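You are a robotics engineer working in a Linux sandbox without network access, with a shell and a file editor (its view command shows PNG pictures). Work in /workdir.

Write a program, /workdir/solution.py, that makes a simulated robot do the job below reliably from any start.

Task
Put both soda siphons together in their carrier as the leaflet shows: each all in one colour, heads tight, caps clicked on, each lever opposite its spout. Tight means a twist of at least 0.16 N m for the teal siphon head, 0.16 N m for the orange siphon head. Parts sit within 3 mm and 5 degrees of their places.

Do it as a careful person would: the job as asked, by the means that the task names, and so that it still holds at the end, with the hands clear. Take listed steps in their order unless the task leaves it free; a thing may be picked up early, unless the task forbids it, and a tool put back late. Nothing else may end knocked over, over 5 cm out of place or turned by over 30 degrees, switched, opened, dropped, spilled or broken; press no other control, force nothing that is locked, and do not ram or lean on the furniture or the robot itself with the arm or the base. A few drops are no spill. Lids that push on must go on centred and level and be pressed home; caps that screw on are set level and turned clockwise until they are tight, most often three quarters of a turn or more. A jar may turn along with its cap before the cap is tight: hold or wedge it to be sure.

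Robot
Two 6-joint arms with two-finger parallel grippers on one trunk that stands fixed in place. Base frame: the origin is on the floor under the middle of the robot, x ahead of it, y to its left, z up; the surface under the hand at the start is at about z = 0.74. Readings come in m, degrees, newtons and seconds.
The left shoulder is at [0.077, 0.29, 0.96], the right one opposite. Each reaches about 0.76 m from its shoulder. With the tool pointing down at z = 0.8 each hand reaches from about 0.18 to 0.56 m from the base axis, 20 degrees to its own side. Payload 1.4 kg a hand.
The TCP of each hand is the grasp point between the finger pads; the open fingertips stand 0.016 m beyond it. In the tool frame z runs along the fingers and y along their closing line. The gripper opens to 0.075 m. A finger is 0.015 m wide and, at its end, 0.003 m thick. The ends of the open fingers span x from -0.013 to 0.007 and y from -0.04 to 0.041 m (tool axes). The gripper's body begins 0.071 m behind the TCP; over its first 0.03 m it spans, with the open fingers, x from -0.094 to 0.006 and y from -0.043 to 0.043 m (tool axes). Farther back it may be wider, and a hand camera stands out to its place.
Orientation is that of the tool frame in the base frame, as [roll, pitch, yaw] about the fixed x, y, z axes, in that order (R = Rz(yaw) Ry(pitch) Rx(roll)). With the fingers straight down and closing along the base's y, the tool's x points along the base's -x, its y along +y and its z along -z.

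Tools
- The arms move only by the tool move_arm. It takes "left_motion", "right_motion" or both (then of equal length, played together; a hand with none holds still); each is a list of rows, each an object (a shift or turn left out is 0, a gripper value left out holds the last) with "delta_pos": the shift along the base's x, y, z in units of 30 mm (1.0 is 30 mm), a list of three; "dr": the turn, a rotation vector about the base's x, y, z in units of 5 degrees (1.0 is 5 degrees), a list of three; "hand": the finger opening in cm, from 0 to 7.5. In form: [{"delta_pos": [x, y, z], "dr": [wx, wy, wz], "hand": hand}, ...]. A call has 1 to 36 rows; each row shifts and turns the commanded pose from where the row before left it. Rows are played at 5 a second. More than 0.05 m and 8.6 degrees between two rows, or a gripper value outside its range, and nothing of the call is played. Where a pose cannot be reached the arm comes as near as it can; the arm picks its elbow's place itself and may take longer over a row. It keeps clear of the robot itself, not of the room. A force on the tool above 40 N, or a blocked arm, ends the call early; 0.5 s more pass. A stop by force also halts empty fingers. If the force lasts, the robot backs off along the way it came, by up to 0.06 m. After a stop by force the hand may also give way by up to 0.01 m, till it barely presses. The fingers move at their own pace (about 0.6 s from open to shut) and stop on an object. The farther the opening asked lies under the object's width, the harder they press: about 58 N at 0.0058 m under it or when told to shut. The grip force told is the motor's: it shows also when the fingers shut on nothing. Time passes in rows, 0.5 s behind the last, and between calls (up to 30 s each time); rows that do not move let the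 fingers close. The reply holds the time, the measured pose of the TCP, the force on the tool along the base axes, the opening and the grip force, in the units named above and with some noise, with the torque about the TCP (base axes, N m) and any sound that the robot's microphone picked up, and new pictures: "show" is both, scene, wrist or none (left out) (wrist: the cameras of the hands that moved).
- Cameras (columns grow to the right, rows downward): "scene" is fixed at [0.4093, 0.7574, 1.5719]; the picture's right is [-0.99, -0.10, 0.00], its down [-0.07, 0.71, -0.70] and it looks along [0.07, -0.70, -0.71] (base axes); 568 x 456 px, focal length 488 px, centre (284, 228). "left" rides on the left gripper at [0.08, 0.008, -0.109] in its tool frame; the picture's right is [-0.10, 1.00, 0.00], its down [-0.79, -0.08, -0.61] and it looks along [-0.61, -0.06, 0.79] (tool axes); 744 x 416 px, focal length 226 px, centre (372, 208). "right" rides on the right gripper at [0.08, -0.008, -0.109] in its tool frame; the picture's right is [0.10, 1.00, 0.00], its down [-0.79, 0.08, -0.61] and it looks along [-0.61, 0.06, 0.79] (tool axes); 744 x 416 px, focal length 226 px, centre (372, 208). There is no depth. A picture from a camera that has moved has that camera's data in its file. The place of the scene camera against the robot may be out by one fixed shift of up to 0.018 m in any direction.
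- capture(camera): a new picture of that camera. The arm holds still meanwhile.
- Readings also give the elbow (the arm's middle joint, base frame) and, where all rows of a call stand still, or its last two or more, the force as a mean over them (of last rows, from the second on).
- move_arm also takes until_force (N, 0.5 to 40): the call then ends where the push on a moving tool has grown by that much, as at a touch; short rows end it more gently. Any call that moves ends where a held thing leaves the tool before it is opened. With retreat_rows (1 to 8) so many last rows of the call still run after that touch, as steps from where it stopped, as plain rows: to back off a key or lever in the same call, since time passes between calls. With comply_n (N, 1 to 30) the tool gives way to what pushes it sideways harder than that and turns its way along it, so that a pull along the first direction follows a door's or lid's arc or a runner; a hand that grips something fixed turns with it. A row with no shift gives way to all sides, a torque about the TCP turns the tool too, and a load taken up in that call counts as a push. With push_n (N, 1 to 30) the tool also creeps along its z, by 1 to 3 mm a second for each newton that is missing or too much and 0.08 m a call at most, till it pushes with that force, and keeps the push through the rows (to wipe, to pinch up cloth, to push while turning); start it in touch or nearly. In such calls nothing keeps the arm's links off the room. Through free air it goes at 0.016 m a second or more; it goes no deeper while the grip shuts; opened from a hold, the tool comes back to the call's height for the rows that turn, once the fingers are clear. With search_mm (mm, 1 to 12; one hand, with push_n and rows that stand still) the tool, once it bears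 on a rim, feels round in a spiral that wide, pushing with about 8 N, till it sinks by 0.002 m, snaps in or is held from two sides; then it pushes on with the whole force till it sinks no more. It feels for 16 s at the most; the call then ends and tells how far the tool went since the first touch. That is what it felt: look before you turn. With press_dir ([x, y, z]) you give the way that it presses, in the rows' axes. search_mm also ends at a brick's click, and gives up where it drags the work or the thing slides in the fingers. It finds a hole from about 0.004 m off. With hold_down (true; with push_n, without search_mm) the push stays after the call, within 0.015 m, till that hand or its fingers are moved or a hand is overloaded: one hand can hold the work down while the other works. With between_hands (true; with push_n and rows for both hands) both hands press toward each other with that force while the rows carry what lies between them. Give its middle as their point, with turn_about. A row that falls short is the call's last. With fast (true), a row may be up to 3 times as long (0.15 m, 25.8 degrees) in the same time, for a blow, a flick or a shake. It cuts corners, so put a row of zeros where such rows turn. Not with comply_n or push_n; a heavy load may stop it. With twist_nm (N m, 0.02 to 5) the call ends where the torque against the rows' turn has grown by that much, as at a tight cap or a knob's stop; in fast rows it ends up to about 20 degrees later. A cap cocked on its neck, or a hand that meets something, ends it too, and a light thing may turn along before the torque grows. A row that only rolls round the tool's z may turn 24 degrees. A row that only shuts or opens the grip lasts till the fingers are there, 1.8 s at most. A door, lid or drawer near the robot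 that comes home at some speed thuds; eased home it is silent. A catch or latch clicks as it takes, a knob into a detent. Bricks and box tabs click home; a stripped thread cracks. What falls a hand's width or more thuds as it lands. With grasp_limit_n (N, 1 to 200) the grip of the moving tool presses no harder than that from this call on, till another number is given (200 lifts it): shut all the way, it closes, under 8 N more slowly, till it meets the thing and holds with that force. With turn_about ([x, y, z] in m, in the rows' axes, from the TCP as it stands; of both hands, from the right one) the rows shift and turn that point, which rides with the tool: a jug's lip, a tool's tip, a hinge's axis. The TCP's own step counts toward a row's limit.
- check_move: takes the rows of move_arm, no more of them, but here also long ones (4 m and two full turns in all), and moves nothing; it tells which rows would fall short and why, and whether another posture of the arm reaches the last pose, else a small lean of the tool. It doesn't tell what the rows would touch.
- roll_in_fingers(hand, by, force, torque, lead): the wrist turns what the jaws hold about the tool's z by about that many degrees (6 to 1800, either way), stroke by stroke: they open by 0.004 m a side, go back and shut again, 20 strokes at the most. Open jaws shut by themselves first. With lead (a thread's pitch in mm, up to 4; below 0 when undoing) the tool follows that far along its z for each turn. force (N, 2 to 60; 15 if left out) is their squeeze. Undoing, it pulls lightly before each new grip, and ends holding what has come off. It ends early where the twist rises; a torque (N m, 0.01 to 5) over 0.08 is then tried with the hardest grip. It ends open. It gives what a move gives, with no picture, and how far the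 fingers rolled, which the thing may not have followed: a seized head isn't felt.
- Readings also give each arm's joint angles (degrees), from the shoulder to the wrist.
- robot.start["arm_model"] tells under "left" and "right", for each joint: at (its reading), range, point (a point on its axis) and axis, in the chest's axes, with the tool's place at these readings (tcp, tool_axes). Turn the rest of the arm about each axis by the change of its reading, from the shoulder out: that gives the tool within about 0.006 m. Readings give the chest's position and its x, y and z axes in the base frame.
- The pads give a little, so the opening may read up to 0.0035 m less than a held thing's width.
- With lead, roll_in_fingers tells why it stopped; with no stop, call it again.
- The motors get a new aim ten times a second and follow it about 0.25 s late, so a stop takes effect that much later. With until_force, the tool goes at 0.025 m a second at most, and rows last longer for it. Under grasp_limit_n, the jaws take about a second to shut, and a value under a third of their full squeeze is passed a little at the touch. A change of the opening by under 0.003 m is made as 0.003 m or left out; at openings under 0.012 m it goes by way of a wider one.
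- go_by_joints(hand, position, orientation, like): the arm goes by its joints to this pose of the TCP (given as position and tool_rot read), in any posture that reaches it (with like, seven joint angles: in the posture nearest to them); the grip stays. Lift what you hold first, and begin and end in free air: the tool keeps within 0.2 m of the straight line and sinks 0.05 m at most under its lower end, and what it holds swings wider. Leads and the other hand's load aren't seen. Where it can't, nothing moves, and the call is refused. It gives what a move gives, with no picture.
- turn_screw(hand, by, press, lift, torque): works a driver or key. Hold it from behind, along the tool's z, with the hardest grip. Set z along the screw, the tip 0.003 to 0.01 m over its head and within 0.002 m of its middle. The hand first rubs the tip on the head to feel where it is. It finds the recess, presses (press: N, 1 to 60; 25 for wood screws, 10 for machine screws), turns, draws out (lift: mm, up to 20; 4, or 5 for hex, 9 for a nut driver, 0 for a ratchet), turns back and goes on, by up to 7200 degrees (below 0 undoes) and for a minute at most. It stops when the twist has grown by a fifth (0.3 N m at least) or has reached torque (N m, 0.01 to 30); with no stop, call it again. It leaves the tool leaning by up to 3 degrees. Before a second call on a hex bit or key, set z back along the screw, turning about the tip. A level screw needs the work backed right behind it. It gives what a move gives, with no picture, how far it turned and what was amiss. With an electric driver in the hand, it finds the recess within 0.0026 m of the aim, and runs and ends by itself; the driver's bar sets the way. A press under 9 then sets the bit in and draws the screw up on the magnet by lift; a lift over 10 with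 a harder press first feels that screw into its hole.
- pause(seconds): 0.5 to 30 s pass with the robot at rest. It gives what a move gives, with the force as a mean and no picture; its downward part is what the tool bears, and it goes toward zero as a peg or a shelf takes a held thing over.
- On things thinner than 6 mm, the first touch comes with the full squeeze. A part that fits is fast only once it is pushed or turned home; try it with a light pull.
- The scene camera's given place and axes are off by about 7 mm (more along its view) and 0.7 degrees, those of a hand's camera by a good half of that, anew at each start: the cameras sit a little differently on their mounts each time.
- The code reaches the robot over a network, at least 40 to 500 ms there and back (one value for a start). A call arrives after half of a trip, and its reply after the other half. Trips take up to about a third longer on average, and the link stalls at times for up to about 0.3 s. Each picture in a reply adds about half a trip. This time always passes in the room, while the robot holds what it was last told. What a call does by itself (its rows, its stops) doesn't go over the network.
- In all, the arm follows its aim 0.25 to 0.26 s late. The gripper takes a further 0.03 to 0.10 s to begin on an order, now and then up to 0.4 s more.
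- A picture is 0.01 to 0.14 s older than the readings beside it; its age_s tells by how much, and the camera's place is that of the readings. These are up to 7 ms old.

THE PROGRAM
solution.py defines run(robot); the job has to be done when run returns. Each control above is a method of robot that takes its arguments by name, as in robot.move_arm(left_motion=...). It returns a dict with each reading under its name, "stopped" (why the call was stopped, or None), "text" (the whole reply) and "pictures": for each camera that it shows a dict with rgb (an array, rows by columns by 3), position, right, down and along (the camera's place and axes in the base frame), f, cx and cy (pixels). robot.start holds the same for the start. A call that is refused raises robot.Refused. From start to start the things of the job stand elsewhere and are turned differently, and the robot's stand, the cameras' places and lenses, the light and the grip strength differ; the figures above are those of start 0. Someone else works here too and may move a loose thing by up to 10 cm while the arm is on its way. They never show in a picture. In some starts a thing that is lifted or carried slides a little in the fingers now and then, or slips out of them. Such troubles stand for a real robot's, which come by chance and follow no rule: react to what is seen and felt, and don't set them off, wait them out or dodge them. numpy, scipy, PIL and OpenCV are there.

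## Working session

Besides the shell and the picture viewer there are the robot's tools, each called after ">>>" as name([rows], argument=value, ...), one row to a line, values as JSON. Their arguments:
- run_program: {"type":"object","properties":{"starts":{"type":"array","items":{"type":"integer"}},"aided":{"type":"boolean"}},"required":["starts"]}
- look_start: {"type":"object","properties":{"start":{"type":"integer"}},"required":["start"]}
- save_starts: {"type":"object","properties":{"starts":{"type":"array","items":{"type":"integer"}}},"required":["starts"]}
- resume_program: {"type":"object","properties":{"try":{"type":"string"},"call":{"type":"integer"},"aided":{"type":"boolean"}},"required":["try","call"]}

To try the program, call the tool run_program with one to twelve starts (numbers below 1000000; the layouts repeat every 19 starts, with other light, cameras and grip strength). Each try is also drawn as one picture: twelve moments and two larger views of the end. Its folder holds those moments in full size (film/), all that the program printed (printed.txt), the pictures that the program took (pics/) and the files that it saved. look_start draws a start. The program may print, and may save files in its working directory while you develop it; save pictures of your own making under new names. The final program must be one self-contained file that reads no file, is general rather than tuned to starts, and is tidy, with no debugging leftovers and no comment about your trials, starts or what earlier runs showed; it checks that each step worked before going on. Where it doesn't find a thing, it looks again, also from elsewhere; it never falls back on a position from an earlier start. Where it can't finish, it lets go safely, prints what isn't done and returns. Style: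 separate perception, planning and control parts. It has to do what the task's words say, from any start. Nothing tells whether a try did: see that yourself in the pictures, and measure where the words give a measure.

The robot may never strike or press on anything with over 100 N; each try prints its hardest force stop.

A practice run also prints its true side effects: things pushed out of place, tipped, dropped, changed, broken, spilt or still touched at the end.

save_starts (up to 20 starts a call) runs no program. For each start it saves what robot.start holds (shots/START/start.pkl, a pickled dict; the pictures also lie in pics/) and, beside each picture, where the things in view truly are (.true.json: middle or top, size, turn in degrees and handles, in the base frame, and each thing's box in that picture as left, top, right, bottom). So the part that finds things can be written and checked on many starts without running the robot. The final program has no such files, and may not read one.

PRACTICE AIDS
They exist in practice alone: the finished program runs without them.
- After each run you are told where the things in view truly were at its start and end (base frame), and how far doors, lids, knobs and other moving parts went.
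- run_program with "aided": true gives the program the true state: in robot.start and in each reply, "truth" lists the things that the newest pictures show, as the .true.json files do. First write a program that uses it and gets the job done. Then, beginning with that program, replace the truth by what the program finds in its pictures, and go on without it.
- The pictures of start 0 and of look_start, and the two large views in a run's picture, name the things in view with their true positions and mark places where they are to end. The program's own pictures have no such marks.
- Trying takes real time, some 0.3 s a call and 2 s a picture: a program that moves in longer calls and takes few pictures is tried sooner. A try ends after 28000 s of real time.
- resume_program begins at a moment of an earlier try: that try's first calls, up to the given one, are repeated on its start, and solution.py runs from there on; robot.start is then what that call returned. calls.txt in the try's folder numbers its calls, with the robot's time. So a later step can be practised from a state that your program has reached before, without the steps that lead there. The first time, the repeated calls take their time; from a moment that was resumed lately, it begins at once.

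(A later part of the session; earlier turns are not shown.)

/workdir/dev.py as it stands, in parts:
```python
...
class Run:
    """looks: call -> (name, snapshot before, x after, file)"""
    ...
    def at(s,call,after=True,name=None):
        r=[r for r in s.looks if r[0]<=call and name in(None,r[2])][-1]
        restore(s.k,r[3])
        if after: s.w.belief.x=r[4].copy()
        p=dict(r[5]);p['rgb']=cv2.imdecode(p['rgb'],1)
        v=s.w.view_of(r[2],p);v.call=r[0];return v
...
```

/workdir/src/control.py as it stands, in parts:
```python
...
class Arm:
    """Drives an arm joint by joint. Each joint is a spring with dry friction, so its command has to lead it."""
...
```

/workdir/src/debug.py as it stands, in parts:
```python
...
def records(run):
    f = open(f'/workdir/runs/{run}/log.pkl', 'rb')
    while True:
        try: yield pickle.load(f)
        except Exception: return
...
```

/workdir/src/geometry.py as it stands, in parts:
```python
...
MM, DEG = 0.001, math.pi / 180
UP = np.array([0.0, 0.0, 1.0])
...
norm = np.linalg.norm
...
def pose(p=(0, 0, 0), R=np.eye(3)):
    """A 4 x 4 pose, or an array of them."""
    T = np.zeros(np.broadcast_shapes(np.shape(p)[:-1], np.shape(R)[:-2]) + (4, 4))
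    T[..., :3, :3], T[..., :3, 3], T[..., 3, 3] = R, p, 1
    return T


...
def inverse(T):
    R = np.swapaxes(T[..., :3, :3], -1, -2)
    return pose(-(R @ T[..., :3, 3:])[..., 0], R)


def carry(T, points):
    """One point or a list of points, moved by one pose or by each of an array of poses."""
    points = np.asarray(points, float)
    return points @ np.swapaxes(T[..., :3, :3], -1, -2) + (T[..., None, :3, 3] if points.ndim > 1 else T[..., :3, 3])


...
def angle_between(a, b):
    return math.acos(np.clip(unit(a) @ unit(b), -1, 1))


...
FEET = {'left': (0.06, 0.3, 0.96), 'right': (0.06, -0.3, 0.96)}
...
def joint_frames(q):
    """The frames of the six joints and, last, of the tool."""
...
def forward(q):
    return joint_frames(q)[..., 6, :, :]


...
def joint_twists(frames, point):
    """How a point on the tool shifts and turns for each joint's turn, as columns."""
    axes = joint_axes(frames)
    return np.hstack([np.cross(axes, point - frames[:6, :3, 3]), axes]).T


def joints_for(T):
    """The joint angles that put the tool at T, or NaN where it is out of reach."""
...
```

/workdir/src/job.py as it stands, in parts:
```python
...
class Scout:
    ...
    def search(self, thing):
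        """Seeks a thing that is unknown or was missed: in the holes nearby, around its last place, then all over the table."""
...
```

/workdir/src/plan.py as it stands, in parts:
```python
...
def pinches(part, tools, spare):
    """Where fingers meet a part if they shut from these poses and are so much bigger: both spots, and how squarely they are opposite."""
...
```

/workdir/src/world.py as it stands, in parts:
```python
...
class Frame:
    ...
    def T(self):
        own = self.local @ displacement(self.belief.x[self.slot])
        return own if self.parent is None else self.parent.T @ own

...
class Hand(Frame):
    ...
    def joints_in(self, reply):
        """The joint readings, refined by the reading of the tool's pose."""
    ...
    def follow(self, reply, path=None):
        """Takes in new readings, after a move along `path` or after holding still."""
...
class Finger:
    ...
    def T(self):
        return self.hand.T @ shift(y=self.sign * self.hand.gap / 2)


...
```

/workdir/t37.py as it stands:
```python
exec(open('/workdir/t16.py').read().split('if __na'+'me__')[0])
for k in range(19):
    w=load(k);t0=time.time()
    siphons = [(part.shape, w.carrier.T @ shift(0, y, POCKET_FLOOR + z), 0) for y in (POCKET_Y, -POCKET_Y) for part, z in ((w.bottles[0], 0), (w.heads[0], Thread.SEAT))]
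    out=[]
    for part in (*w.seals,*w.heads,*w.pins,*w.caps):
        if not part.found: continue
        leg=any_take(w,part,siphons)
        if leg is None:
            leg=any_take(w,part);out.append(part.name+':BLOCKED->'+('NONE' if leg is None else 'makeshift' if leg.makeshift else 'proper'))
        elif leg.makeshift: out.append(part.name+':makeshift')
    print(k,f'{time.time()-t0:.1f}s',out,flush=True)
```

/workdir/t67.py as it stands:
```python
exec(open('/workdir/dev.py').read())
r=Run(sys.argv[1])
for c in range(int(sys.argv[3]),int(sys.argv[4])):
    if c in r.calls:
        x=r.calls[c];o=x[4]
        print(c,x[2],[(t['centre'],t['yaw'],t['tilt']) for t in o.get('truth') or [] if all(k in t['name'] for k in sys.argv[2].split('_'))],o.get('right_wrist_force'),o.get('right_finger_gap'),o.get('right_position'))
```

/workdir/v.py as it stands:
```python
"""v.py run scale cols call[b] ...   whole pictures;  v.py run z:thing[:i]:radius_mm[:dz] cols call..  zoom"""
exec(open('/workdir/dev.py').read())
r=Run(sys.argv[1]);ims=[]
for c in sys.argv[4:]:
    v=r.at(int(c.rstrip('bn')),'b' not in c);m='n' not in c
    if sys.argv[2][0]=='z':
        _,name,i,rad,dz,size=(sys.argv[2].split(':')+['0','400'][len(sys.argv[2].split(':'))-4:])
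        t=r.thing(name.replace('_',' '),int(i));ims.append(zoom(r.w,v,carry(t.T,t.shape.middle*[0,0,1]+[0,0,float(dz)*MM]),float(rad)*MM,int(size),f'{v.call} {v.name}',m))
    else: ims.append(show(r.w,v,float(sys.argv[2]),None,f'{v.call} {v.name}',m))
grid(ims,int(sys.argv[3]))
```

```bash
cd /workdir && cat > t68.py <<'EOF'
exec(open('/workdir/dev.py').read())
for a in sys.argv[1:]:
    run,lo,hi=a.split(':');print(a)
    for r in records(sorted(glob.glob(f'/workdir/runs/{run}*'))[0].split('/')[-1]):
        if int(lo)<=r[0]<=int(hi):
            if r[1]=='pulse': print(r[0],'pulse want',r[4]/DEG,'got',(r[5]-r[3])/DEG,'kicks',r[6][:,1:4].ravel(),'leads',r[7][:,1:4].ravel())
            if r[1]=='run': print(r[0],'run   want',(r[4][-1]-r[3])/DEG,'miss',(r[5]-r[4][-1])/DEG,'leads',r[6][:,1:4].ravel(), 'at',r[5]/DEG)
EOF
python3 t68.py 029_start41:440:480 029_start51:430:480
```

```text
029_start41:440:480
445 run   want [ 0.01 -2.88 -3.63  6.51 -0.   -0.  ] miss [-0.01 -0.15 -0.32  0.25 -0.08 -0.04] leads [ 1.25  0.09  1.37 -0.77 -2.24 -1.01] at [ -4.51  33.15  89.28  -6.31 -51.57 -23.52]
447 run   want [-11.07  11.01 -47.79  68.91  40.47   3.2 ] miss [ 0.02 -1.22  2.63 -1.42  0.2   0.03] leads [ 1.25  0.09  1.3  -0.74 -2.16 -1.01] at [-15.55  42.93  44.11  61.17 -10.89 -20.29]
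449 run   want [ 34.75  93.81 -60.73 -52.24  19.68  34.92] miss [-0.03  0.34 -0.34  0.24 -0.02 -0.14] leads [ 0.84  0.4   1.26 -1.16 -1.07 -0.43] at [ 5.06 73.98 43.81  3.01 19.31 35.07]
451 run   want [-0.17  3.45  0.06 -4.3   0.57  0.18] miss [ 0.13  0.94 -1.13  1.22 -0.   -0.16] leads [ 0.8   0.4   1.26 -1.16 -0.99 -0.49] at [ 5.01 78.37 42.73 -0.07 19.88 35.09]
453 pulse want [ 0.    0.   -0.22 -0.31 -0.48  0.7 ] got [ 0.02 -0.3  -1.99  0.01 -0.46  0.69] kicks [ 1.01  0.49  0.53 -1.42 -0.43 -0.56] leads [ 0.67  0.4   1.26 -1.16 -0.99 -0.64]
454 pulse want [ 0.    0.51  0.68  1.08 -0.23 -0.53] got [-0.08  1.52 -0.54  1.66 -0.42 -0.96] kicks [ 1.01  0.49  0.53 -1.42 -0.35 -0.71] leads [ 0.67  0.4   1.26 -1.16 -0.99 -0.64]
455 pulse want [ 0.   -0.28  0.    0.    0.43  0.3 ] got [ 0.01 -1.21  0.22 -0.18  0.78  0.58] kicks [ 0.86  0.64  0.38 -1.42 -0.35 -0.71] leads [ 0.67  0.4   1.26 -1.16 -0.99 -0.64]
456 pulse want [ 0.    0.41  0.41  0.33 -0.27  0.31] got [-0.01  1.11  0.22  1.39 -0.44  0.51] kicks [ 0.86  0.64  0.38 -1.27 -0.35 -0.71] leads [ 0.67  0.4   1.26 -1.16 -0.99 -0.64]
457 pulse want [ 0.   -0.3  -0.4  -0.72  0.3   0.13] got [-0.01 -0.65  0.22 -1.46  0.53  0.18] kicks [ 0.71  0.79  0.25 -1.27 -0.35 -0.71] leads [ 0.67  0.4   1.26 -1.16 -0.99 -0.64]
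458 pulse want [ 0.    0.    0.15  0.   -0.21 -0.15] got [-0.01 -0.19  0.96 -0.12 -0.13 -0.18] kicks [ 0.71  0.79  0.25 -1.14 -0.5  -0.56] leads [ 0.67  0.4   1.26 -1.16 -0.99 -0.64]
459 pulse want [ 0.    0.   -0.18 -0.51  0.    0.2 ] got [-0.02  0.12 -0.61 -0.35 -0.07  0.17] kicks [ 0.71  0.64  0.25 -1.14 -0.5  -0.56] leads [ 0.67  0.4   1.26 -1.16 -0.99 -0.64]
463 run   want [-0.01 -4.48  0.06  4.43  0.01  0.01] miss [-0.01  0.22 -0.49 -0.34  0.01  0.01] leads [ 0.67  0.4   1.26 -1.16 -0.99 -0.64] at [ 4.89 74.5  40.77  4.97 19.68 36.1 ]
464 run   want [ 0.12 -2.24  6.1  -5.02  0.74  3.66] miss [-0.17 -0.33 -1.24  0.68  0.16  0.14] leads [ 0.67  0.4   1.34 -1.18 -0.99 -0.64] at [ 4.84 71.93 45.63  0.63 20.58 39.9 ]
470 run   want [  5.27   6.77  -6.5   -5.01 -34.06 -85.6 ] miss [-0.12 -0.17  0.1  -1.11 -0.    0.01] leads [ 0.72  0.55  1.34 -1.18 -0.99 -0.79] at [  9.99  78.52  39.23  -5.49 -13.48 -45.69]
472 pulse want [ 0.16  0.    0.49  1.09 -0.91 -1.54] got [ 0.15  0.16  0.22  1.27 -0.92 -1.19] kicks [ 0.71  0.64  0.25 -1.14 -0.35 -0.67] leads [ 0.74  0.55  1.34 -1.18 -1.01 -0.64]
473 run   want [ 0.97  4.59 -1.28 -3.48 -3.99 -1.04] miss [-0.08  0.8  -1.2   0.69  0.41  0.15] leads [ 0.74  0.55  1.34 -1.18 -1.01 -0.64] at [ 11.02  84.08  36.98  -7.02 -17.99 -47.78]
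478 run   want [-0.02 -5.08  2.35  2.74  0.01  0.01] miss [-0.05  0.53 -1.23  0.83  0.1   0.03] leads [ 0.64  0.55  1.34 -1.18 -1.01 -0.79] at [ 10.97  79.52  38.01  -4.56 -17.89 -47.97]
479 run   want [ -3.82  -1.97   0.86  11.64   9.8  -45.98] miss [-0.    0.05 -1.58  0.91 -0.19  0.05] leads [ 0.64  0.55  1.19 -1.25 -1.01 -0.79] at [  7.15  77.6   37.29   7.99  -8.28 -93.89]
029_start51:430:480
430 run   want [ 0.02 -3.6  -3.25  6.85 -0.02 -0.01] miss [-0.06 -0.22 -0.06  0.32  0.05  0.06] leads [ 0.99  0.83  1.06 -0.84 -1.55 -1.27] at [-25.86  27.74 100.52 -24.52  -0.69   0.48]
432 run   want [ -2.25   5.5  -57.12  91.86   1.51   4.1 ] miss [-0.07 -0.2   0.34 -0.44  0.19 -0.09] leads [ 0.99  0.83  0.98 -0.8  -1.53 -1.27] at [-28.17  33.04  43.74  66.91   1.01   4.49]
434 run   want [ 39.87  88.42 -53.85 -47.84  -3.8  -11.05] miss [-0.05  0.21 -0.83  0.06 -0.09 -0.05] leads [ 0.68  1.    1.13 -1.06 -1.31 -1.01] at [ 10.11  68.76  49.99   7.2   -4.51 -11.4 ]
436 pulse want [ 0.   -0.51  0.4   0.82  0.    0.22] got [ 0.01 -0.45  0.52  0.91  0.01  0.21] kicks [ 1.08  1.11  0.25 -1.05 -1.   -0.76] leads [ 0.65  1.    1.13 -1.06 -1.16 -1.03]
437 run   want [-0.03  2.76  2.71 -6.5   0.26  0.04] miss [ 0.01  0.04 -0.79  1.2  -0.28 -0.05] leads [ 0.65  1.    1.13 -1.06 -1.16 -1.03] at [ 10.1   71.11  52.42   2.8   -4.52 -11.2 ]
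439 pulse want [ 0.    0.49  0.   -0.28  0.   -0.17] got [ 0.03  0.95 -0.57 -0.34  0.02 -0.13] kicks [ 1.08  1.03  0.25 -1.07 -1.   -0.76] leads [ 0.65  1.15  1.13 -1.06 -1.16 -1.18]
443 run   want [-0.02 -3.53 -0.61  4.14  0.02  0.01] miss [-0.09  0.   -0.49  0.16 -0.03  0.  ] leads [ 0.65  1.15  1.13 -1.06 -1.16 -1.18] at [ 10.    68.41  49.74   7.04  -4.51 -11.31]
444 run   want [ 0.76 -1.57  3.86 -2.34 -2.18  1.17] miss [ 0.03  0.5  -0.58  0.39  0.02  0.14] leads [ 0.65  1.15  1.09 -1.06 -1.16 -1.18] at [ 10.8   67.34  53.02   5.09  -6.67 -10.01]
446 pulse want [ 0.18  0.33 -0.66 -1.09 -0.54 -2.43] got [ 0.22  0.75 -1.98 -0.93 -0.52 -2.29] kicks [ 0.94  1.03  0.25 -1.07 -1.   -0.71] leads [ 0.58  1.3   1.09 -1.06 -1.16 -1.27]
447 run   want [ 0.83  5.55 -2.65 -0.59 -3.59 -0.76] miss [-0.04  0.37 -1.64  0.19 -0.01 -0.16] leads [ 0.58  1.3   1.09 -1.06 -1.16 -1.27] at [ 11.81  74.    46.75   3.76 -10.78 -13.21]
449 pulse want [0.   0.38 0.48 0.74 0.   0.3 ] got [-0.11  0.44  1.37  0.67  0.    0.59] kicks [ 0.79  1.03  0.25 -1.07 -0.85 -0.78] leads [ 0.53  1.3   1.09 -1.06 -1.01 -1.27]
450 pulse want [ 0.   -0.19 -0.27 -0.5   0.2  -0.57] got [ 0.01 -1.76  0.08 -1.72  0.45 -0.98] kicks [ 0.76  0.88  0.29 -1.07 -0.85 -0.78] leads [ 0.53  1.3   1.09 -1.06 -1.01 -1.27]
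451 pulse want [0.   0.84 0.74 0.62 0.   0.47] got [0.01 1.64 0.1  1.39 0.03 0.7 ] kicks [ 0.76  0.88  0.29 -0.92 -1.   -0.63] leads [ 0.53  1.3   1.09 -1.06 -1.01 -1.27]
452 pulse want [ 0.   -0.16 -0.22 -0.41  0.    0.  ] got [-0.   -0.43 -1.07 -0.49  0.01  0.03] kicks [ 0.61  1.03  0.25 -0.92 -1.   -0.63] leads [ 0.53  1.3   1.09 -1.06 -1.01 -1.27]
453 pulse want [0.   0.31 0.38 0.56 0.   0.  ] got [-0.03  0.36  0.56  0.86 -0.02 -0.01] kicks [ 0.61  1.03  0.25 -0.78 -0.85 -0.58] leads [ 0.53  1.3   1.09 -1.06 -1.01 -1.27]
454 pulse want [ 0.    0.    0.   -0.43  0.   -0.21] got [-0.02 -0.11 -0.35 -0.25 -0.01 -0.21] kicks [ 0.6   0.9   0.25 -0.78 -0.85 -0.58] leads [ 0.53  1.3   1.09 -1.06 -1.01 -1.27]
455 pulse want [ 0.    0.15  0.    0.16  0.   -0.17] got [-0.02  0.03 -0.07  0.12  0.02 -0.09] kicks [ 0.6   0.9   0.25 -0.78 -0.85 -0.73] leads [ 0.53  1.3   1.09 -1.06 -1.01 -1.27]
456 pulse want [ 0.    0.    0.27  0.    0.   -0.22] got [ 0.03 -0.03  0.59 -0.09 -0.02 -0.33] kicks [ 0.71  0.9   0.3  -0.78 -0.85 -0.73] leads [ 0.53  1.3   1.09 -1.06 -1.01 -1.27]
457 pulse want [ 0.    0.    0.   -0.35  0.    0.24] got [ 0.02  0.01 -0.02 -0.13 -0.01  0.29] kicks [ 0.71  0.75  0.3  -0.78 -0.85 -0.73] leads [ 0.53  1.3   1.09 -1.06 -1.01 -1.27]
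461 run   want [-0.03 -4.4  -0.62  5.02  0.02  0.02] miss [ 0.   -0.03 -0.51  0.15  0.02 -0.01] leads [ 0.53  1.3   1.09 -1.06 -1.01 -1.27] at [ 11.67  69.73  46.79   9.29 -10.29 -13.22]
465 run   want [-1.37  3.86 -4.46  0.54  8.1  11.07] miss [ 0.1   0.41 -0.43  0.36 -0.79 -0.44] leads [ 0.53  1.3   1.06 -1.06 -1.01 -1.27] at [10.4  74.   41.9  10.19 -2.98 -2.59]
467 run   want [-0.86  2.14  3.87 -6.78  4.02  2.48] miss [-0.18  0.21 -0.46 -0.03  0.08  0.1 ] leads [ 0.48  1.41  1.06 -1.06 -1.01 -1.36] at [ 9.36 76.35 45.3   3.38  1.12 -0.01]
469 pulse want [ 0.    0.43  0.    0.    0.5  -0.44] got [-0.01  1.2  -1.91  0.69  0.47 -0.37] kicks [ 0.71  0.75  0.3  -0.78 -0.85 -0.88] leads [ 0.48  1.53  1.06 -1.06 -1.01 -1.35]
470 pulse want [0.   0.   0.23 0.52 0.13 0.  ] got [-0.02  0.07 -1.45  1.04  0.05  0.01] kicks [ 0.6   0.75  0.3  -0.78 -0.85 -0.88] leads [ 0.48  1.53  1.06 -1.06 -1.01 -1.35]
471 pulse want [0.   0.3  0.46 0.84 0.18 0.  ] got [-0.02  0.64  0.86  0.89  0.22  0.04] kicks [ 0.6   0.9   0.25 -0.78 -0.85 -0.88] leads [ 0.48  1.53  1.06 -1.06 -1.01 -1.35]
472 pulse want [ 0.   -0.27 -0.26 -0.28  0.   -0.14] got [ 0.16 -0.32 -1.4  -0.22 -0.06 -0.27] kicks [ 0.6   0.75  0.25 -0.78 -0.85 -0.88] leads [ 0.48  1.53  1.06 -1.06 -1.01 -1.35]
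473 pulse want [ 0.    0.2   0.36  0.72 -0.22  0.46] got [-0.09 -0.05  1.26  0.98 -0.1   0.61] kicks [ 0.6   0.75  0.25 -0.76 -0.7  -0.93] leads [ 0.48  1.53  1.06 -1.06 -1.01 -1.35]
474 pulse want [ 0.    0.   -0.24 -0.63  0.   -0.31] got [ 0.07 -0.07  0.17 -1.06 -0.02 -0.32] kicks [ 0.75  0.6   0.25 -0.76 -0.7  -0.93] leads [ 0.48  1.53  1.06 -1.06 -1.01 -1.35]
475 pulse want [ 0.    0.    0.   -0.28  0.    0.41] got [ 0.04  0.09 -0.02 -0.5  -0.05  0.4 ] kicks [ 0.75  0.6   0.25 -0.76 -0.85 -0.78] leads [ 0.48  1.53  1.06 -1.06 -1.01 -1.35]
477 run   want [-0.03 -4.69  0.08  4.61  0.02  0.02] miss [ 0.03  0.2   0.15  0.12 -0.07 -0.02] leads [ 0.48  1.53  1.06 -1.06 -1.01 -1.35] at [ 9.48 73.42 43.03  9.93  1.6   0.08]
479 run   want [ 58.19 -53.15  61.8  -12.05  -0.97  -4.49] miss [ 0.26 -0.4   0.29 -0.1  -0.27 -0.2 ] leads [ 1.02  0.83  1.1  -0.8  -1.63 -1.27] at [ 30.26 -20.4  105.29  54.9   -0.27  -0.2 ]
```

```bash
cd /workdir && grep -l wrist_force t*.py; ls -lt t5[1-9].py t6[0-3].py | head -20; for f in $(grep -l wrist_force t5*.py t6[0-3].py); do echo "--- $f"; cat $f; done | head -80
```

```text
t28.py
t4.py
t41.py
t67.py
-rw-r--r-- 1 agent agent 1820 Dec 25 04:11 t63.py
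-rw-r--r-- 1 agent agent 2617 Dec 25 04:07 t62.py
-rw-r--r-- 1 agent agent 1235 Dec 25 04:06 t61.py
-rw-r--r-- 1 agent agent  807 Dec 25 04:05 t60.py
-rw-r--r-- 1 agent agent 1182 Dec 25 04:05 t57.py
-rw-r--r-- 1 agent agent 1693 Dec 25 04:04 t59.py
-rw-r--r-- 1 agent agent 2169 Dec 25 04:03 t58.py
-rw-r--r-- 1 agent agent 1581 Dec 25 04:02 t56.py
-rw-r--r-- 1 agent agent 1429 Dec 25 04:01 t55.py
-rw-r--r-- 1 agent agent  869 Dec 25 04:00 t54.py
-rw-r--r-- 1 agent agent  751 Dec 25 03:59 t53.py
-rw-r--r-- 1 agent agent 1100 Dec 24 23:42 t52.py
-rw-r--r-- 1 agent agent 1348 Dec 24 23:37 t51.py
```

```bash
cd /workdir && cat t53.py t52.py t41.py | head -60; cat > t69.py <<'EOF'
"""joint torque from the force reading against my believed command; model error of forward()"""
exec(open('/workdir/dev.py').read())
run,lo,hi,side=sys.argv[1],int(sys.argv[2]),int(sys.argv[3]),sys.argv[4]
r=Run(run);h=r.w.hands[side];K=Arm.STIFFNESS
st=r.R[0][2];q=h.joints_in(st);C=forward(q)
for c in range(1,hi):
    x=r.calls.get(c)
    if x is None: continue
    o=x[4]
    if x[2]=='move_arm':
        for row in x[3].get(side+'_motion',[]):
            if 'delta_pos' in row: C=pose(C[:3,3]+np.array(row['delta_pos'])*0.03,Rotation.from_rotvec(np.array(row['dr'])*5*DEG).as_matrix()@C[:3,:3])
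        if o['stopped']: C=forward(h.joints_in(o));print(c,'stopped')
    if x[2]=='go_by_joints' and x[3]['hand']==side: C=forward(h.joints_in(o));print(c,'reset')
    if c>=lo and side+'_wrist_force' in o and (x[2]=='pause' or side+'_motion' in x[3]):
        q=h.joints_in(o);F=np.r_[o[side+'_wrist_force'],o[side+'_wrist_torque']];fr=joint_frames(q)
        tau=joint_twists(fr,fr[6,:3,3]).T@F
        qraw=(np.delete(o[f'{side}_joint angles'], 2) - (0, 0, 0, 0, 90, 0)) * h.JOINT_SIGNS[side] * DEG
        print(c,x[2][:5],'cmd-q',(joints_for(C)-q)/DEG,'-tau/K',-tau/K/DEG,'model err',(np.array(o[side+'_position'])-FEET[side]-forward(qraw)[:3,3])/MM,'elbow',round(q[2]/DEG))
EOF
python3 t69.py 029_start41 436 480 right
```

```text
"""zooms with the true spin: run:call:thing ..."""
exec(open('/workdir/dev.py').read())
ims=[];runs={}
for a in sys.argv[1:]:
    run,call,name=a.split(':');
    if run not in runs: runs={run:Run('029_start'+run)}
    r=runs[run];v=r.at(int(call));tr=r.calls[v.call][4].get('truth') or []
    for t in (*r.w.heads,*r.w.caps):
        y=[x['yaw'] for x in tr if x['name'].startswith(t.colour) and x['name'].endswith(t.kind)]
        if y and t.T[2,2]>0.9: t.put(t.T@turn('z',wrap((y[0]-90)*DEG-heading(t.T[:2,0]))),t.parent)
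    t=r.thing(name.replace('_',' '));d=v.camera.T[:3,3]-t.middle
    ims.append(zoom(r.w,v,carry(t.T,t.shape.middle*[0,0,1]),0.058,380,f'{a} {v.name} d{norm(d)/MM:.0f} el{math.degrees(math.asin(unit(d)[2])):.0f}'))
grid(ims,4)
exec(open('/workdir/dev.py').read())
for run in sys.argv[1:]:
  r=Run('027_start'+run);TR={}
  for c in sorted(r.calls):
    if c>40: break
    for x in r.calls[c][4].get('truth') or []: TR.setdefault(x['name'],x)
  out=[]
  for lk in r.looks:
    if 28<lk[0]<900 or lk[0]<=28 and lk[0]>6:
        restore(r.k,lk[3])
        cam=r.w.cameras[lk[2]].T[:3,3]
        caps=[t for t in r.w.caps if t.found and t.parent is None and not t.upset and norm(cam-t.middle)<0.3 and unit(cam-t.middle)[2]>0.68]
        if not caps and lk[0]>28: continue
        v=r.at(lk[0],name=lk[2]);r.w.remember(v)
        for t in r.w.caps:
            y=[x['yaw'] for n,x in TR.items() if n.startswith(t.colour) and n.endswith('cap')]
            if not y or t not in caps or not v.shows(*v.project(t.middle[None]))[0]: continue
            e,clear=Finder(r.w,[v]).spin_error(t);was=wrap(heading(t.T[:2,0])-(y[0]-90)*DEG)
            out.append(f'{lk[0]}{t.colour[0]}:el{math.degrees(math.asin(unit(cam-t.middle)[2])):.0f} {was/DEG:.0f}>{(was+e)/DEG:.1f}{"" if clear else "?"}')
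  print(run,' | '.join(out[:14]),flush=True)
exec(open('/workdir/dev.py').read())
r=Run(sys.argv[1])
for c in range(int(sys.argv[2]),int(sys.argv[3])+1):
    _,_,name,k,o=r.calls[c];s='left' if 'left_motion' in k or k.get('hand')=='left' else 'right'
    print(c,name,len(k.get(s+'_motion',[])),np.array(o[s+'_position'])*1000,np.array(o[s+'_tool_rot']),'F',o[s+'_wrist_force'],'q',o[s+'_joint angles'],[l[:150] for l in o['text'].split('\n') if 'reach' in l or 'heard' in l or 'stopped' in l])
449 move_ cmd-q [ 0.   -0.46  0.03  0.14  0.07  0.16] -tau/K [-0.27 -0.74 -1.03 -5.8  -0.82  0.9 ] model err [ 0.05 -0.49  0.18] elbow 44
451 move_ cmd-q [ 0.02 -1.29  0.79 -0.82  0.06  0.02] -tau/K [ 0.21  0.07  0.21  1.1   0.6  -0.06] model err [-0.15  0.1   0.03] elbow 43
453 move_ cmd-q [-0.04 -0.16  1.48  0.    0.04  0.05] -tau/K [ 0.11 -0.37 -1.05 -6.62 -1.27  1.06] model err [-0.27  0.46 -0.02] elbow 41
454 move_ cmd-q [ 0.05 -1.47  0.93 -0.26  0.25  0.47] -tau/K [-0.11 -0.81 -0.32 -0.4   0.52  0.15] model err [ 0.13 -0.56  0.21] elbow 40
455 move_ cmd-q [-0.03  0.46 -0.51  0.5  -0.29 -0.24] -tau/K [-0.47 -0.39 -1.17 -7.47 -2.58  1.07] model err [ 0.01 -0.48  0.14] elbow 40
456 move_ cmd-q [-0.01 -1.16 -0.09 -0.74  0.22 -0.16] -tau/K [-0.11 -0.05  0.41  2.91  0.47 -0.55] model err [-0.1  -0.5  -0.04] elbow 41
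457 move_ cmd-q [-0.02 -0.12 -0.91  1.06 -0.18 -0.02] -tau/K [ 0.09  0.28  0.84  5.39  1.1  -0.69] model err [0.18 0.52 0.08] elbow 41
458 move_ cmd-q [-0.01 -0.28 -1.1   0.44 -0.02  0.06] -tau/K [-0.23 -0.68 -1.09 -6.25 -1.35  0.9 ] model err [ 0.08 -0.72  0.47] elbow 42
459 move_ cmd-q [ 0.   -0.59  0.14  0.16  0.12  0.06] -tau/K [ 0.01 -0.06 -0.07 -0.44  0.15  0.18] model err [-0.14  0.04 -0.74] elbow 41
460 move_ cmd-q [ 0.   -0.65  0.25  0.15  0.12  0.07] -tau/K [ 0.25  0.36  0.65  3.76  1.12 -0.62] model err [-0.03  0.04 -0.29] elbow 41
461 pause cmd-q [ 0.02 -0.62  0.19  0.16  0.09  0.06] -tau/K [ 0.21  0.28  0.6   3.67  1.15 -0.58] model err [ 0.26 -0.03  0.46] elbow 41
462 move_ cmd-q [ 0.02 -0.62  0.19  0.16  0.09  0.06] -tau/K [ 0.17  0.49  0.69  3.72  0.82 -0.45] model err [ 0.26 -0.03  0.46] elbow 41
463 move_ cmd-q [ 0.   -0.69  0.2   0.66  0.04  0.02] -tau/K [-0.34 -0.33 -0.4  -2.07 -0.95  0.17] model err [ 0.05 -0.22 -0.87] elbow 41
464 move_ cmd-q [ 0.03 -0.16  0.94 -0.31 -0.11 -0.1 ] -tau/K [ 0.22  0.74  0.69  3.11  0.64 -0.48] model err [-0.12  0.41  0.53] elbow 46
466 pause cmd-q [ 0.04 -0.18  0.91 -0.27 -0.1  -0.09] -tau/K [ 0.11  0.72  0.98  5.09  0.9  -0.42] model err [0.23 0.24 0.89] elbow 46
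470 move_ cmd-q [ 0.1  -0.28 -0.31  1.4   0.06  0.  ] -tau/K [-0.01 -0.3  -0.44 -2.17  0.25 -0.37] model err [-0.17 -0.09 -0.58] elbow 39
472 move_ cmd-q [ 0.01 -0.59  0.04  0.2   0.06 -0.34] -tau/K [-0.1   0.01  0.01  0.1  -0.39 -0.16] model err [ 0.39 -0.72  0.7 ] elbow 39
473 move_ cmd-q [ 0.08 -1.24  0.97 -0.31 -0.36 -0.13] -tau/K [ 0.14 -0.13  0.05  0.44 -0.07 -0.21] model err [0.14 0.36 0.53] elbow 37
475 move_ cmd-q [ 0.06 -1.2   0.75  0.46 -0.35  0.06] -tau/K [-0.4  -0.36 -0.1   0.09 -1.05  0.17] model err [0.06 0.55 0.78] elbow 37
476 pause cmd-q [ 0.06 -1.17  0.72  0.45 -0.35  0.06] -tau/K [-0.52  0.02  0.18  1.23 -1.4   0.37] model err [-0.24  0.49 -0.37] elbow 37
477 move_ cmd-q [ 0.06 -1.23  1.05  0.79 -0.34  0.1 ] -tau/K [ 0.06  0.12  0.34  2.17 -0.38  0.41] model err [-0.18  0.48 -0.74] elbow 37
478 move_ cmd-q [ 0.06 -1.07  1.   -0.53 -0.11 -0.03] -tau/K [-0.26  0.77  1.03  5.33 -1.02  0.84] model err [ 0.48 -0.27  0.67] elbow 38
479 move_ cmd-q [-0.   -0.65  1.35 -0.69  0.19 -0.03] -tau/K [-0.06  0.53  0.58  2.94 -0.04  0.47] model err [-0.05  0.67  0.15] elbow 37
```

```bash
cd /workdir && python3 v.py 029_start51 z:orange_head:0:70:0:480 3 435 438 445 448 468 478; python3 t67.py 029_start51 orange_head 433 480 | cut -c1-150 | awk '{k=$3$4$5$6$7; if(k!=p) print; p=k}'; python3 - <<'EOF'
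exec(open('/workdir/dev.py').read())
for run,call in (('029_start51',438),('029_start51',468),('029_start41',452)):
    r=Run(run);r.at(call);w=r.w;p=w.heads[1];h=w.hands['right']
    c=max(k for k in r.calls if k<call+12 and r.calls[k][2]=='move_arm' and r.calls[k][4]['right_finger_gap']>0.045 and all(r.calls[j][4].get('right_finger_gap',1)>0.045 for j in range(call,k)))
    h.follow(r.calls[c][4]);T=h.T
    a,b,sq=pinches(p,T[None],0)
    print(run,c,'sq',sq,'at',*[np.round(carry(inverse(p.T),x[0])/MM) for x in (a,b)],'pads',*[np.round(carry(inverse(T),x[0])/MM) for x in (a,b)],'tilt',angle_between(T[:3,2],-UP)/DEG,'slant',math.degrees(math.asin(T[2,1])))
EOF
```

```text
433 capture [([0.735, -0.195, 0.756], -101.0, 90)] None None None
440 move_arm [([0.756, -0.19, 0.755], -139.0, 106)] [-1.3, -0.4, 0.3] 0.0 [0.7303, -0.1849, 0.7848]
442 move_arm [([0.75, -0.186, 0.755], -157.0, 107)] [1.9, 0.6, 0.2] 0.0485 [0.7302, -0.1848, 0.7848]
449 move_arm [([0.755, -0.19, 0.755], -141.0, 106)] [6.4, 1.8, -2.3] 0.0485 [0.7286, -0.1837, 0.7713]
458 move_arm [([0.768, -0.192, 0.756], -132.0, 102)] [-2.4, -0.2, -0.5] 0.0 [0.7315, -0.1816, 0.7771]
476 move_arm [([0.78, -0.181, 0.756], -104.0, 101)] [-0.2, 0.7, -0.7] 0.023 [0.7381, -0.1824, 0.7654]
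477 move_arm [([0.778, -0.182, 0.792], -102.0, 101)] [10.7, 0.8, -1.5] 0.023 [0.7363, -0.1824, 0.802]
478 capture [([0.776, -0.182, 0.788], -100.0, 100)] None None None
479 move_arm [([0.776, -0.182, 0.789], -100.0, 100)] [3.4, -0.1, -1.1] 0.023 [0.7346, -0.1827, 0.7992]
029_start51 439 sq [0.9] at [-18.   4.  35.] [18. 10. 29.] pads [ 2. 19. 15.] [  3. -18.  14.] tilt 54.30260255446347 slant 2.941211306594789
029_start51 461 sq [0.] at [ 3.  0. 26.] [ 3.  0. 26.] pads [28. -2. 69.] [28. -2. 69.] tilt 55.57167341178239 slant 1.3493977404051574
029_start41 459 sq [0.93] at [20.  5.  5.] [-19.   9.   0.] pads [ 3. 20. 14.] [ -1. -19.  16.] tilt 58.30471713360954 slant -18.405746489293364
```

View /workdir/v/a.png

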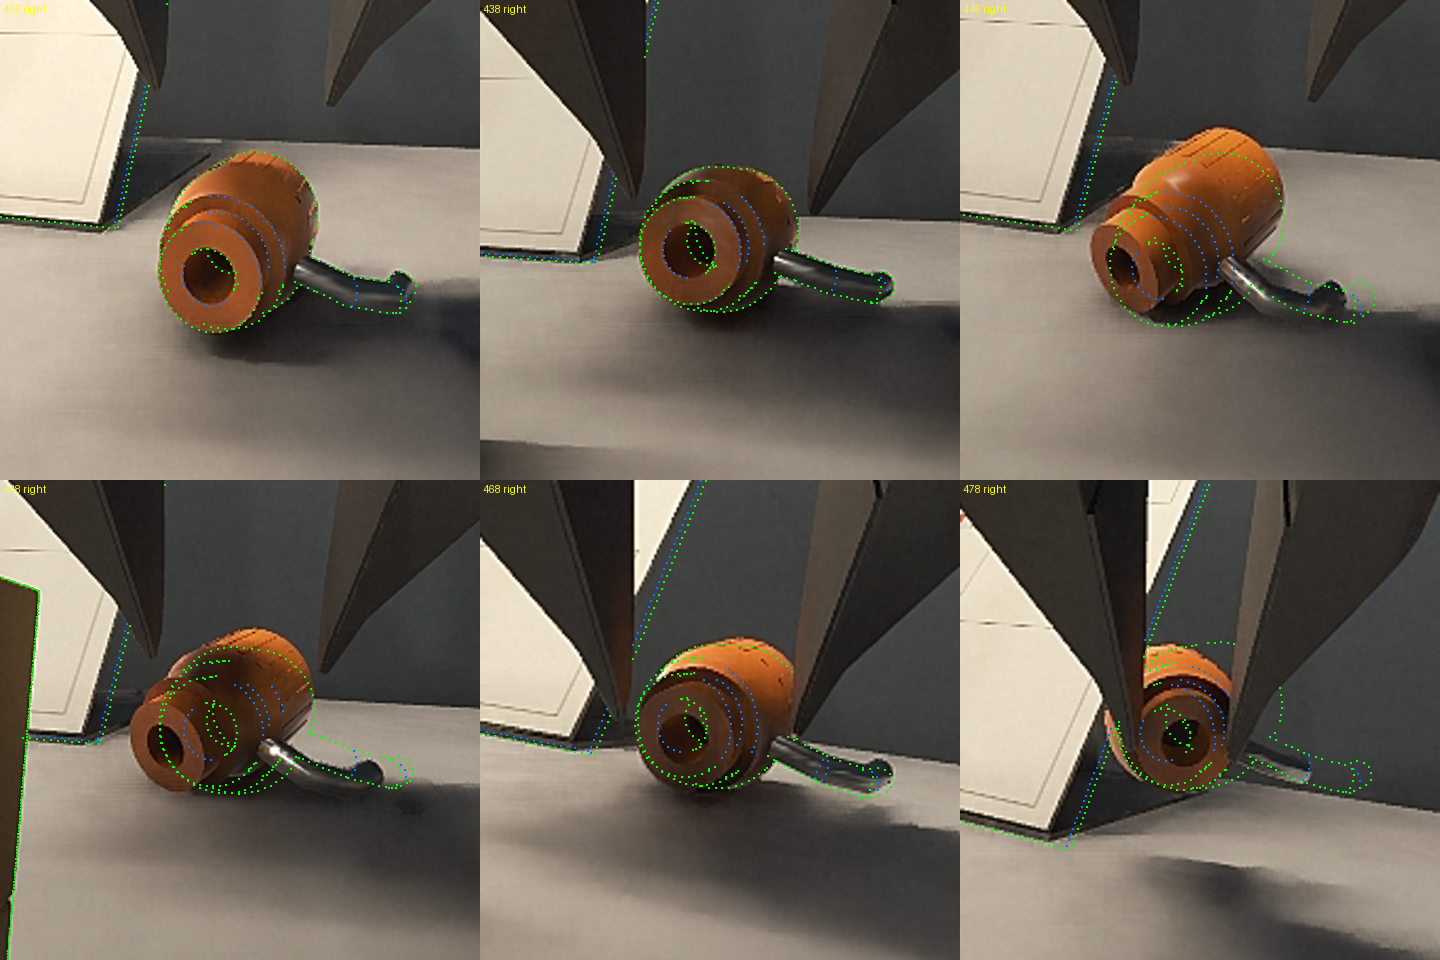

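```bash
cd /workdir && cat t16.py; timeout 280 python3 t37.py | grep -v '\[\]'; timeout 280 python3 t50.py
```

```text
exec(open('/workdir/dev.py').read())
SEAT={'seal':(.148,.035),'tube':(.033,.155),'head':(.145,.05),'pin':(.181,.045),'cap':(.1913,.05)}
def load(k):
    st=pickle.load(open(f'shots/{k}/start.pkl','rb'));TR={}
    for n in('scene','left','right'):
        for t in json.load(open(f'shots/{k}/pics/000_{n}.true.json'))['things']: TR[t['name'],tuple(t['centre'])]=t
    w=World(st);seed(w,TR.values())
    if not w.leaflet.found:
        V=[w.view_of(n,st['pictures'][n]) for n in w.cameras]
        for v in V: w.remember(v)
        w.leaflet.reset(Finder(w,V).leaflet_pose(),np.zeros(6),Thing.SLIDES)
    return w
def upto(k,kind,idx):
    w=load(k)
    for group in (w.bottles,w.seals,w.tubes,w.heads,w.pins,w.caps):
        if group[0].kind in('seal','tube','pin'): group.sort(key=lambda t:-t.T[1,3])
        for i,part in enumerate(group):
            B=w.carrier.T@shift(0,POCKET_Y*(1-2*i),POCKET_FLOOR);h,rise=SEAT.get(part.kind,(0,.063));G=B@shift(z=h)@turn('z',math.pi)
            if (part.kind,i)==(kind,idx): return w,part,(G[None] if part.kind=='cap' else G@turn('z',SPINS)),rise
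            part.reset(G,np.zeros(6),Thing.SLIDES)
def why(T,station,n=6):
    w=T.world;E=np.nonzero(T.station==station)[0];print('  station',station,len(E),'edges');res=[]
    for e in E[np.argsort(T.cost[E])][:150]:
        leg=T.leg(e);R=leg.hand.readings_for(shift(z=np.linspace(0.004,leg.rise,4))@leg.tool)
        c={t.name:clearance(leg.hand,R,leg.width+OPENING,[(t.shape,t.T,0.01 if t is w.leaflet else 0)]).min() for t in w.known() if t is not T.part}
        c['room']=clearance(leg.hand,R,leg.width+OPENING,[]).min()-1e-6;c['self']=clearance(leg.hand,R,leg.width+OPENING,[(T.part.shape,leg.place,-0.003)]).min()
        m=min(c,key=c.get);res.append((c[m],m,leg))
    for c,m,leg in sorted(res,key=lambda r:-r[0])[:n]: print(f'    {c/MM:.1f} {m}',leg.hand.side,f'lean {math.degrees(math.acos(-leg.grasp[2,2])):.0f} tilt {angle_between(leg.tool[:3,2],-UP)/DEG:.0f} bearing {heading(leg.tool[:2,2])/DEG:.0f}',np.round(leg.hand.readings_for(leg.tool)/DEG))
if __name__=='__main__':
  for k,kind,i,s in ((3,'cap',1,1),(10,'cap',0,1),(3,'head',1,0),(13,'head',1,0),(14,'cap',1,0),(5,'cap',0,0),(8,'head',1,0),(18,'pin',0,0)):
    w,part,goals,rise=upto(k,kind,i)
    print(k,part.name,np.round(part.middle,3),'axis',part.T[:3,2],'x',part.T[:3,0],'carrier',w.carrier.T[:2,3],'leaflet',w.leaflet.T[:2,3],heading(w.leaflet.T[:2,0])/DEG)
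    why(Transfer(w,part,goals,(0.045,rise)),s,4)
3 6.4s ['orange head:makeshift']
8 35.7s ['orange head:makeshift', 'orange cap:makeshift']
13 8.9s ['orange head:makeshift']
14 5.8s ['orange cap:makeshift']
15 19.5s ['teal cap:BLOCKED->NONE', 'orange cap:makeshift']
16 11.9s ['orange cap:makeshift']
18 14.2s ['brass pin:BLOCKED->makeshift']
18 brass pin [ 0.71 -0.13] 1138 6.2s 309MB right cost 3.1 tilt 45 slant 24 width 17.9 sq 1.00 at [ 0.  7. 31.] [-1. -8. 22.] pads [ 4. 14.] [ 5. 15.] q [ 13.  75.  41.  19.  -2. -37.]
37 brass pin [ 0.72 -0.12] 1138 5.4s 513MB right cost 4.6 tilt 47 slant 28 width 17.9 sq 0.99 at [ 2.  7. 32.] [-3. -7. 22.] pads [ 2. 14.] [ 4. 15.] q [ 12.  78.  37.  20.  -1. -42.]
33 orange cap [ 0.75 -0.51] 1335 5.8s 513MB right cost 3.8 tilt 59 slant 27 width 34.6 sq 0.85 at [-12.   1.  27.] [16. -7. 10.] pads [ 3. 15.] [ 6. 15.] q [-18.  81.  40.  -2. -10. -43.]
14 orange cap [ 0.76 -0.51] 1335 4.8s 513MB right cost 4.7 tilt 59 slant -25 width 35.6 sq 0.85 at [ -8. -14.   7.] [14.  7. 24.] pads [ 6. 15.] [ 4. 15.] q [-18.  82.  37.   2.   7.  35.]
3 orange head [ 0.78 -0.18] 2257 6.1s 513MB right cost 3.8 tilt 61 slant -27 width 39.3 sq 0.92 at [20.  4. 10.] [-17.  12.   7.] pads [ 5. 16.] [ 4. 13.] q [ 5. 80. 40.  1. 24. 45.]
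8 orange head [ 0.64 -0.01] 2257 16.7s 513MB right cost 2.9 tilt 53 slant -20 width 40.5 sq 0.89 at [19.  8. 23.] [-19.   7.  17.] pads [ 4. 15.] [ 5. 14.] q [20. 69. 54. 15. 36. 58.]
13 orange head [ 0.73 -0.19] 2257 9.4s 513MB right cost 2.3 tilt 57 slant 3 width 41.5 sq 0.97 at [-20.  -4.  31.] [18. 10. 23.] pads [ 3. 14.] [ 2. 14.] q [12. 72. 54. -3. -9. -9.]
16 orange cap [ 0.64 -0.17] 1335 15.4s 513MB right cost 2.2 tilt 34 slant 8 width 34.0 sq 0.97 at [-9. 14. 22.] [ 13. -11.  15.] pads [4. 9.] [ 4. 12.] q [ 14.  66.  53.  30. -18. -43.]
16 teal cap [ 0.39 -0.03] 1335 12.6s 513MB right cost 1.7 tilt 2 slant -0 width 33.4 sq 1.00 at [ 3. 16. 17.] [ -4. -16.  17.] pads [-9.  6.] [-8.  6.] q [ 37.  54.  76.  49.  -1. -33.]
```

```bash
cd /workdir && cat > t70.py <<'EOF'
"""all makeshift takes: the contact as it was, and the result"""
exec(open('/workdir/dev.py').read())
import re
for d in sorted(glob.glob('runs/029_start*')):
    L=open(d+'/log.txt').read().split('\n');r=None
    for i,l in enumerate(L):
        if re.search(r' fetch ',l) and ' take ' in L[i+1]:
            j=next((j for j in range(i+2,i+14) if 'fingers (0' in L[j] or 'SETBACK' in L[j]),None)
            if j is None or 'fingers' not in L[j]: continue
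            name=' '.join(l.split()[-2:])
            if '49' in d and 'cap' in name: continue
            r=r or Run(d.split('/')[-1]);c=int(L[j].split()[0]);r.at(c);w=r.w;side=L[i+1].split()[5];h=w.hands[side]
            p=min([t for t in w.things if t.name==name],key=lambda t:norm(t.middle-h.T[:3,3]))
            h.follow(r.calls[c-1][4]) if side+'_position' in r.calls[c-1][4] else None
            T=h.T;a,b,sq=pinches(p,T[None],0)
            print(d[5:],name,c,'gap',L[j].split()[-1],'w',np.round((a-b)[0]@T[:3,1]/MM,1),'sq',sq,'at',*[np.round(carry(inverse(p.T),x[0])/MM) for x in (a,b)],'pads',*[np.round(carry(inverse(T),x[0])/MM) for x in (a,b)],'tilt %.0f'%(angle_between(T[:3,2],-UP)/DEG),'slant %.0f'%math.degrees(math.asin(T[2,1])),'elbow %.0f'%(h.reading[2]/DEG),'|',L[j-1][20:].strip()[:30],'|',[x[20:70] for x in L[j+1:j+5] if 'SETBACK' in x])
EOF
timeout 500 python3 t70.py
```

```text
029_start41 orange head 460 gap 0.0 w 39.2 sq [0.93] at [20.  5.  5.] [-19.   9.   0.] pads [ 3. 20. 14.] [ -1. -19.  16.] tilt 58 slant -18 elbow 41 | im 7 calls [ 2.4 -1.9  2.8 -0. | ['TBACK the fingers missed the orange head']
029_start41 orange head 475 gap 0.0 w 46.2 sq [0.87] at [ 1. 19. 33.] [19. -8.  0.] pads [ 3. 22. 16.] [  5. -24.  15.] tilt 64 slant 36 elbow 37 | im 0 calls [ 0.3 -0.6 -0.7 -0. | ['TBACK the fingers missed the orange head']
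029_start46 orange head 429 gap 38.1 w 38.9 sq [0.86] at [19.  7. 10.] [-19.   9.   1.] pads [ 4. 19. 15.] [  6. -20.  12.] tilt 55 slant -16 elbow 51 | im 2 calls [ 1.7  0.6 -4.6 -0. | []
029_start51 orange head 440 gap 0.0 w 36.9 sq [0.9] at [-18.   4.  35.] [18. 10. 29.] pads [ 2. 19. 15.] [  3. -18.  14.] tilt 54 slant 3 elbow 52 | im 1 calls [ 0.3  0.1 -5.7  0. | ['TBACK the fingers missed the orange head']
029_start51 orange head 458 gap 0.0 w 36.8 sq [0.93] at [-17.   3.  39.] [18. 10. 30.] pads [ 5. 18. 13.] [  5. -19.  15.] tilt 55 slant 1 elbow 48 | im 9 calls [ -5.3  -1.5 -10.6  | ['TBACK the fingers missed the orange head']
029_start51 orange head 476 gap 23.0 w 31.4 sq [0.91] at [-12.  -4.  55.] [16.  6. 43.] pads [ 1. 15. 13.] [ -2. -16.  15.] tilt 55 slant -3 elbow 43 | im 7 calls [-0.8  1.8 -5.8 -0. | []
029_start56 brass pin 38 gap 16.8 w 17.9 sq [0.95] at [ 1.  7. 32.] [-3. -7. 22.] pads [ 3.  9. 15.] [ 5. -9. 16.] tilt 48 slant 28 elbow 36 | im 2 calls [ 0.6  1.1 -3.2  0. | []
```

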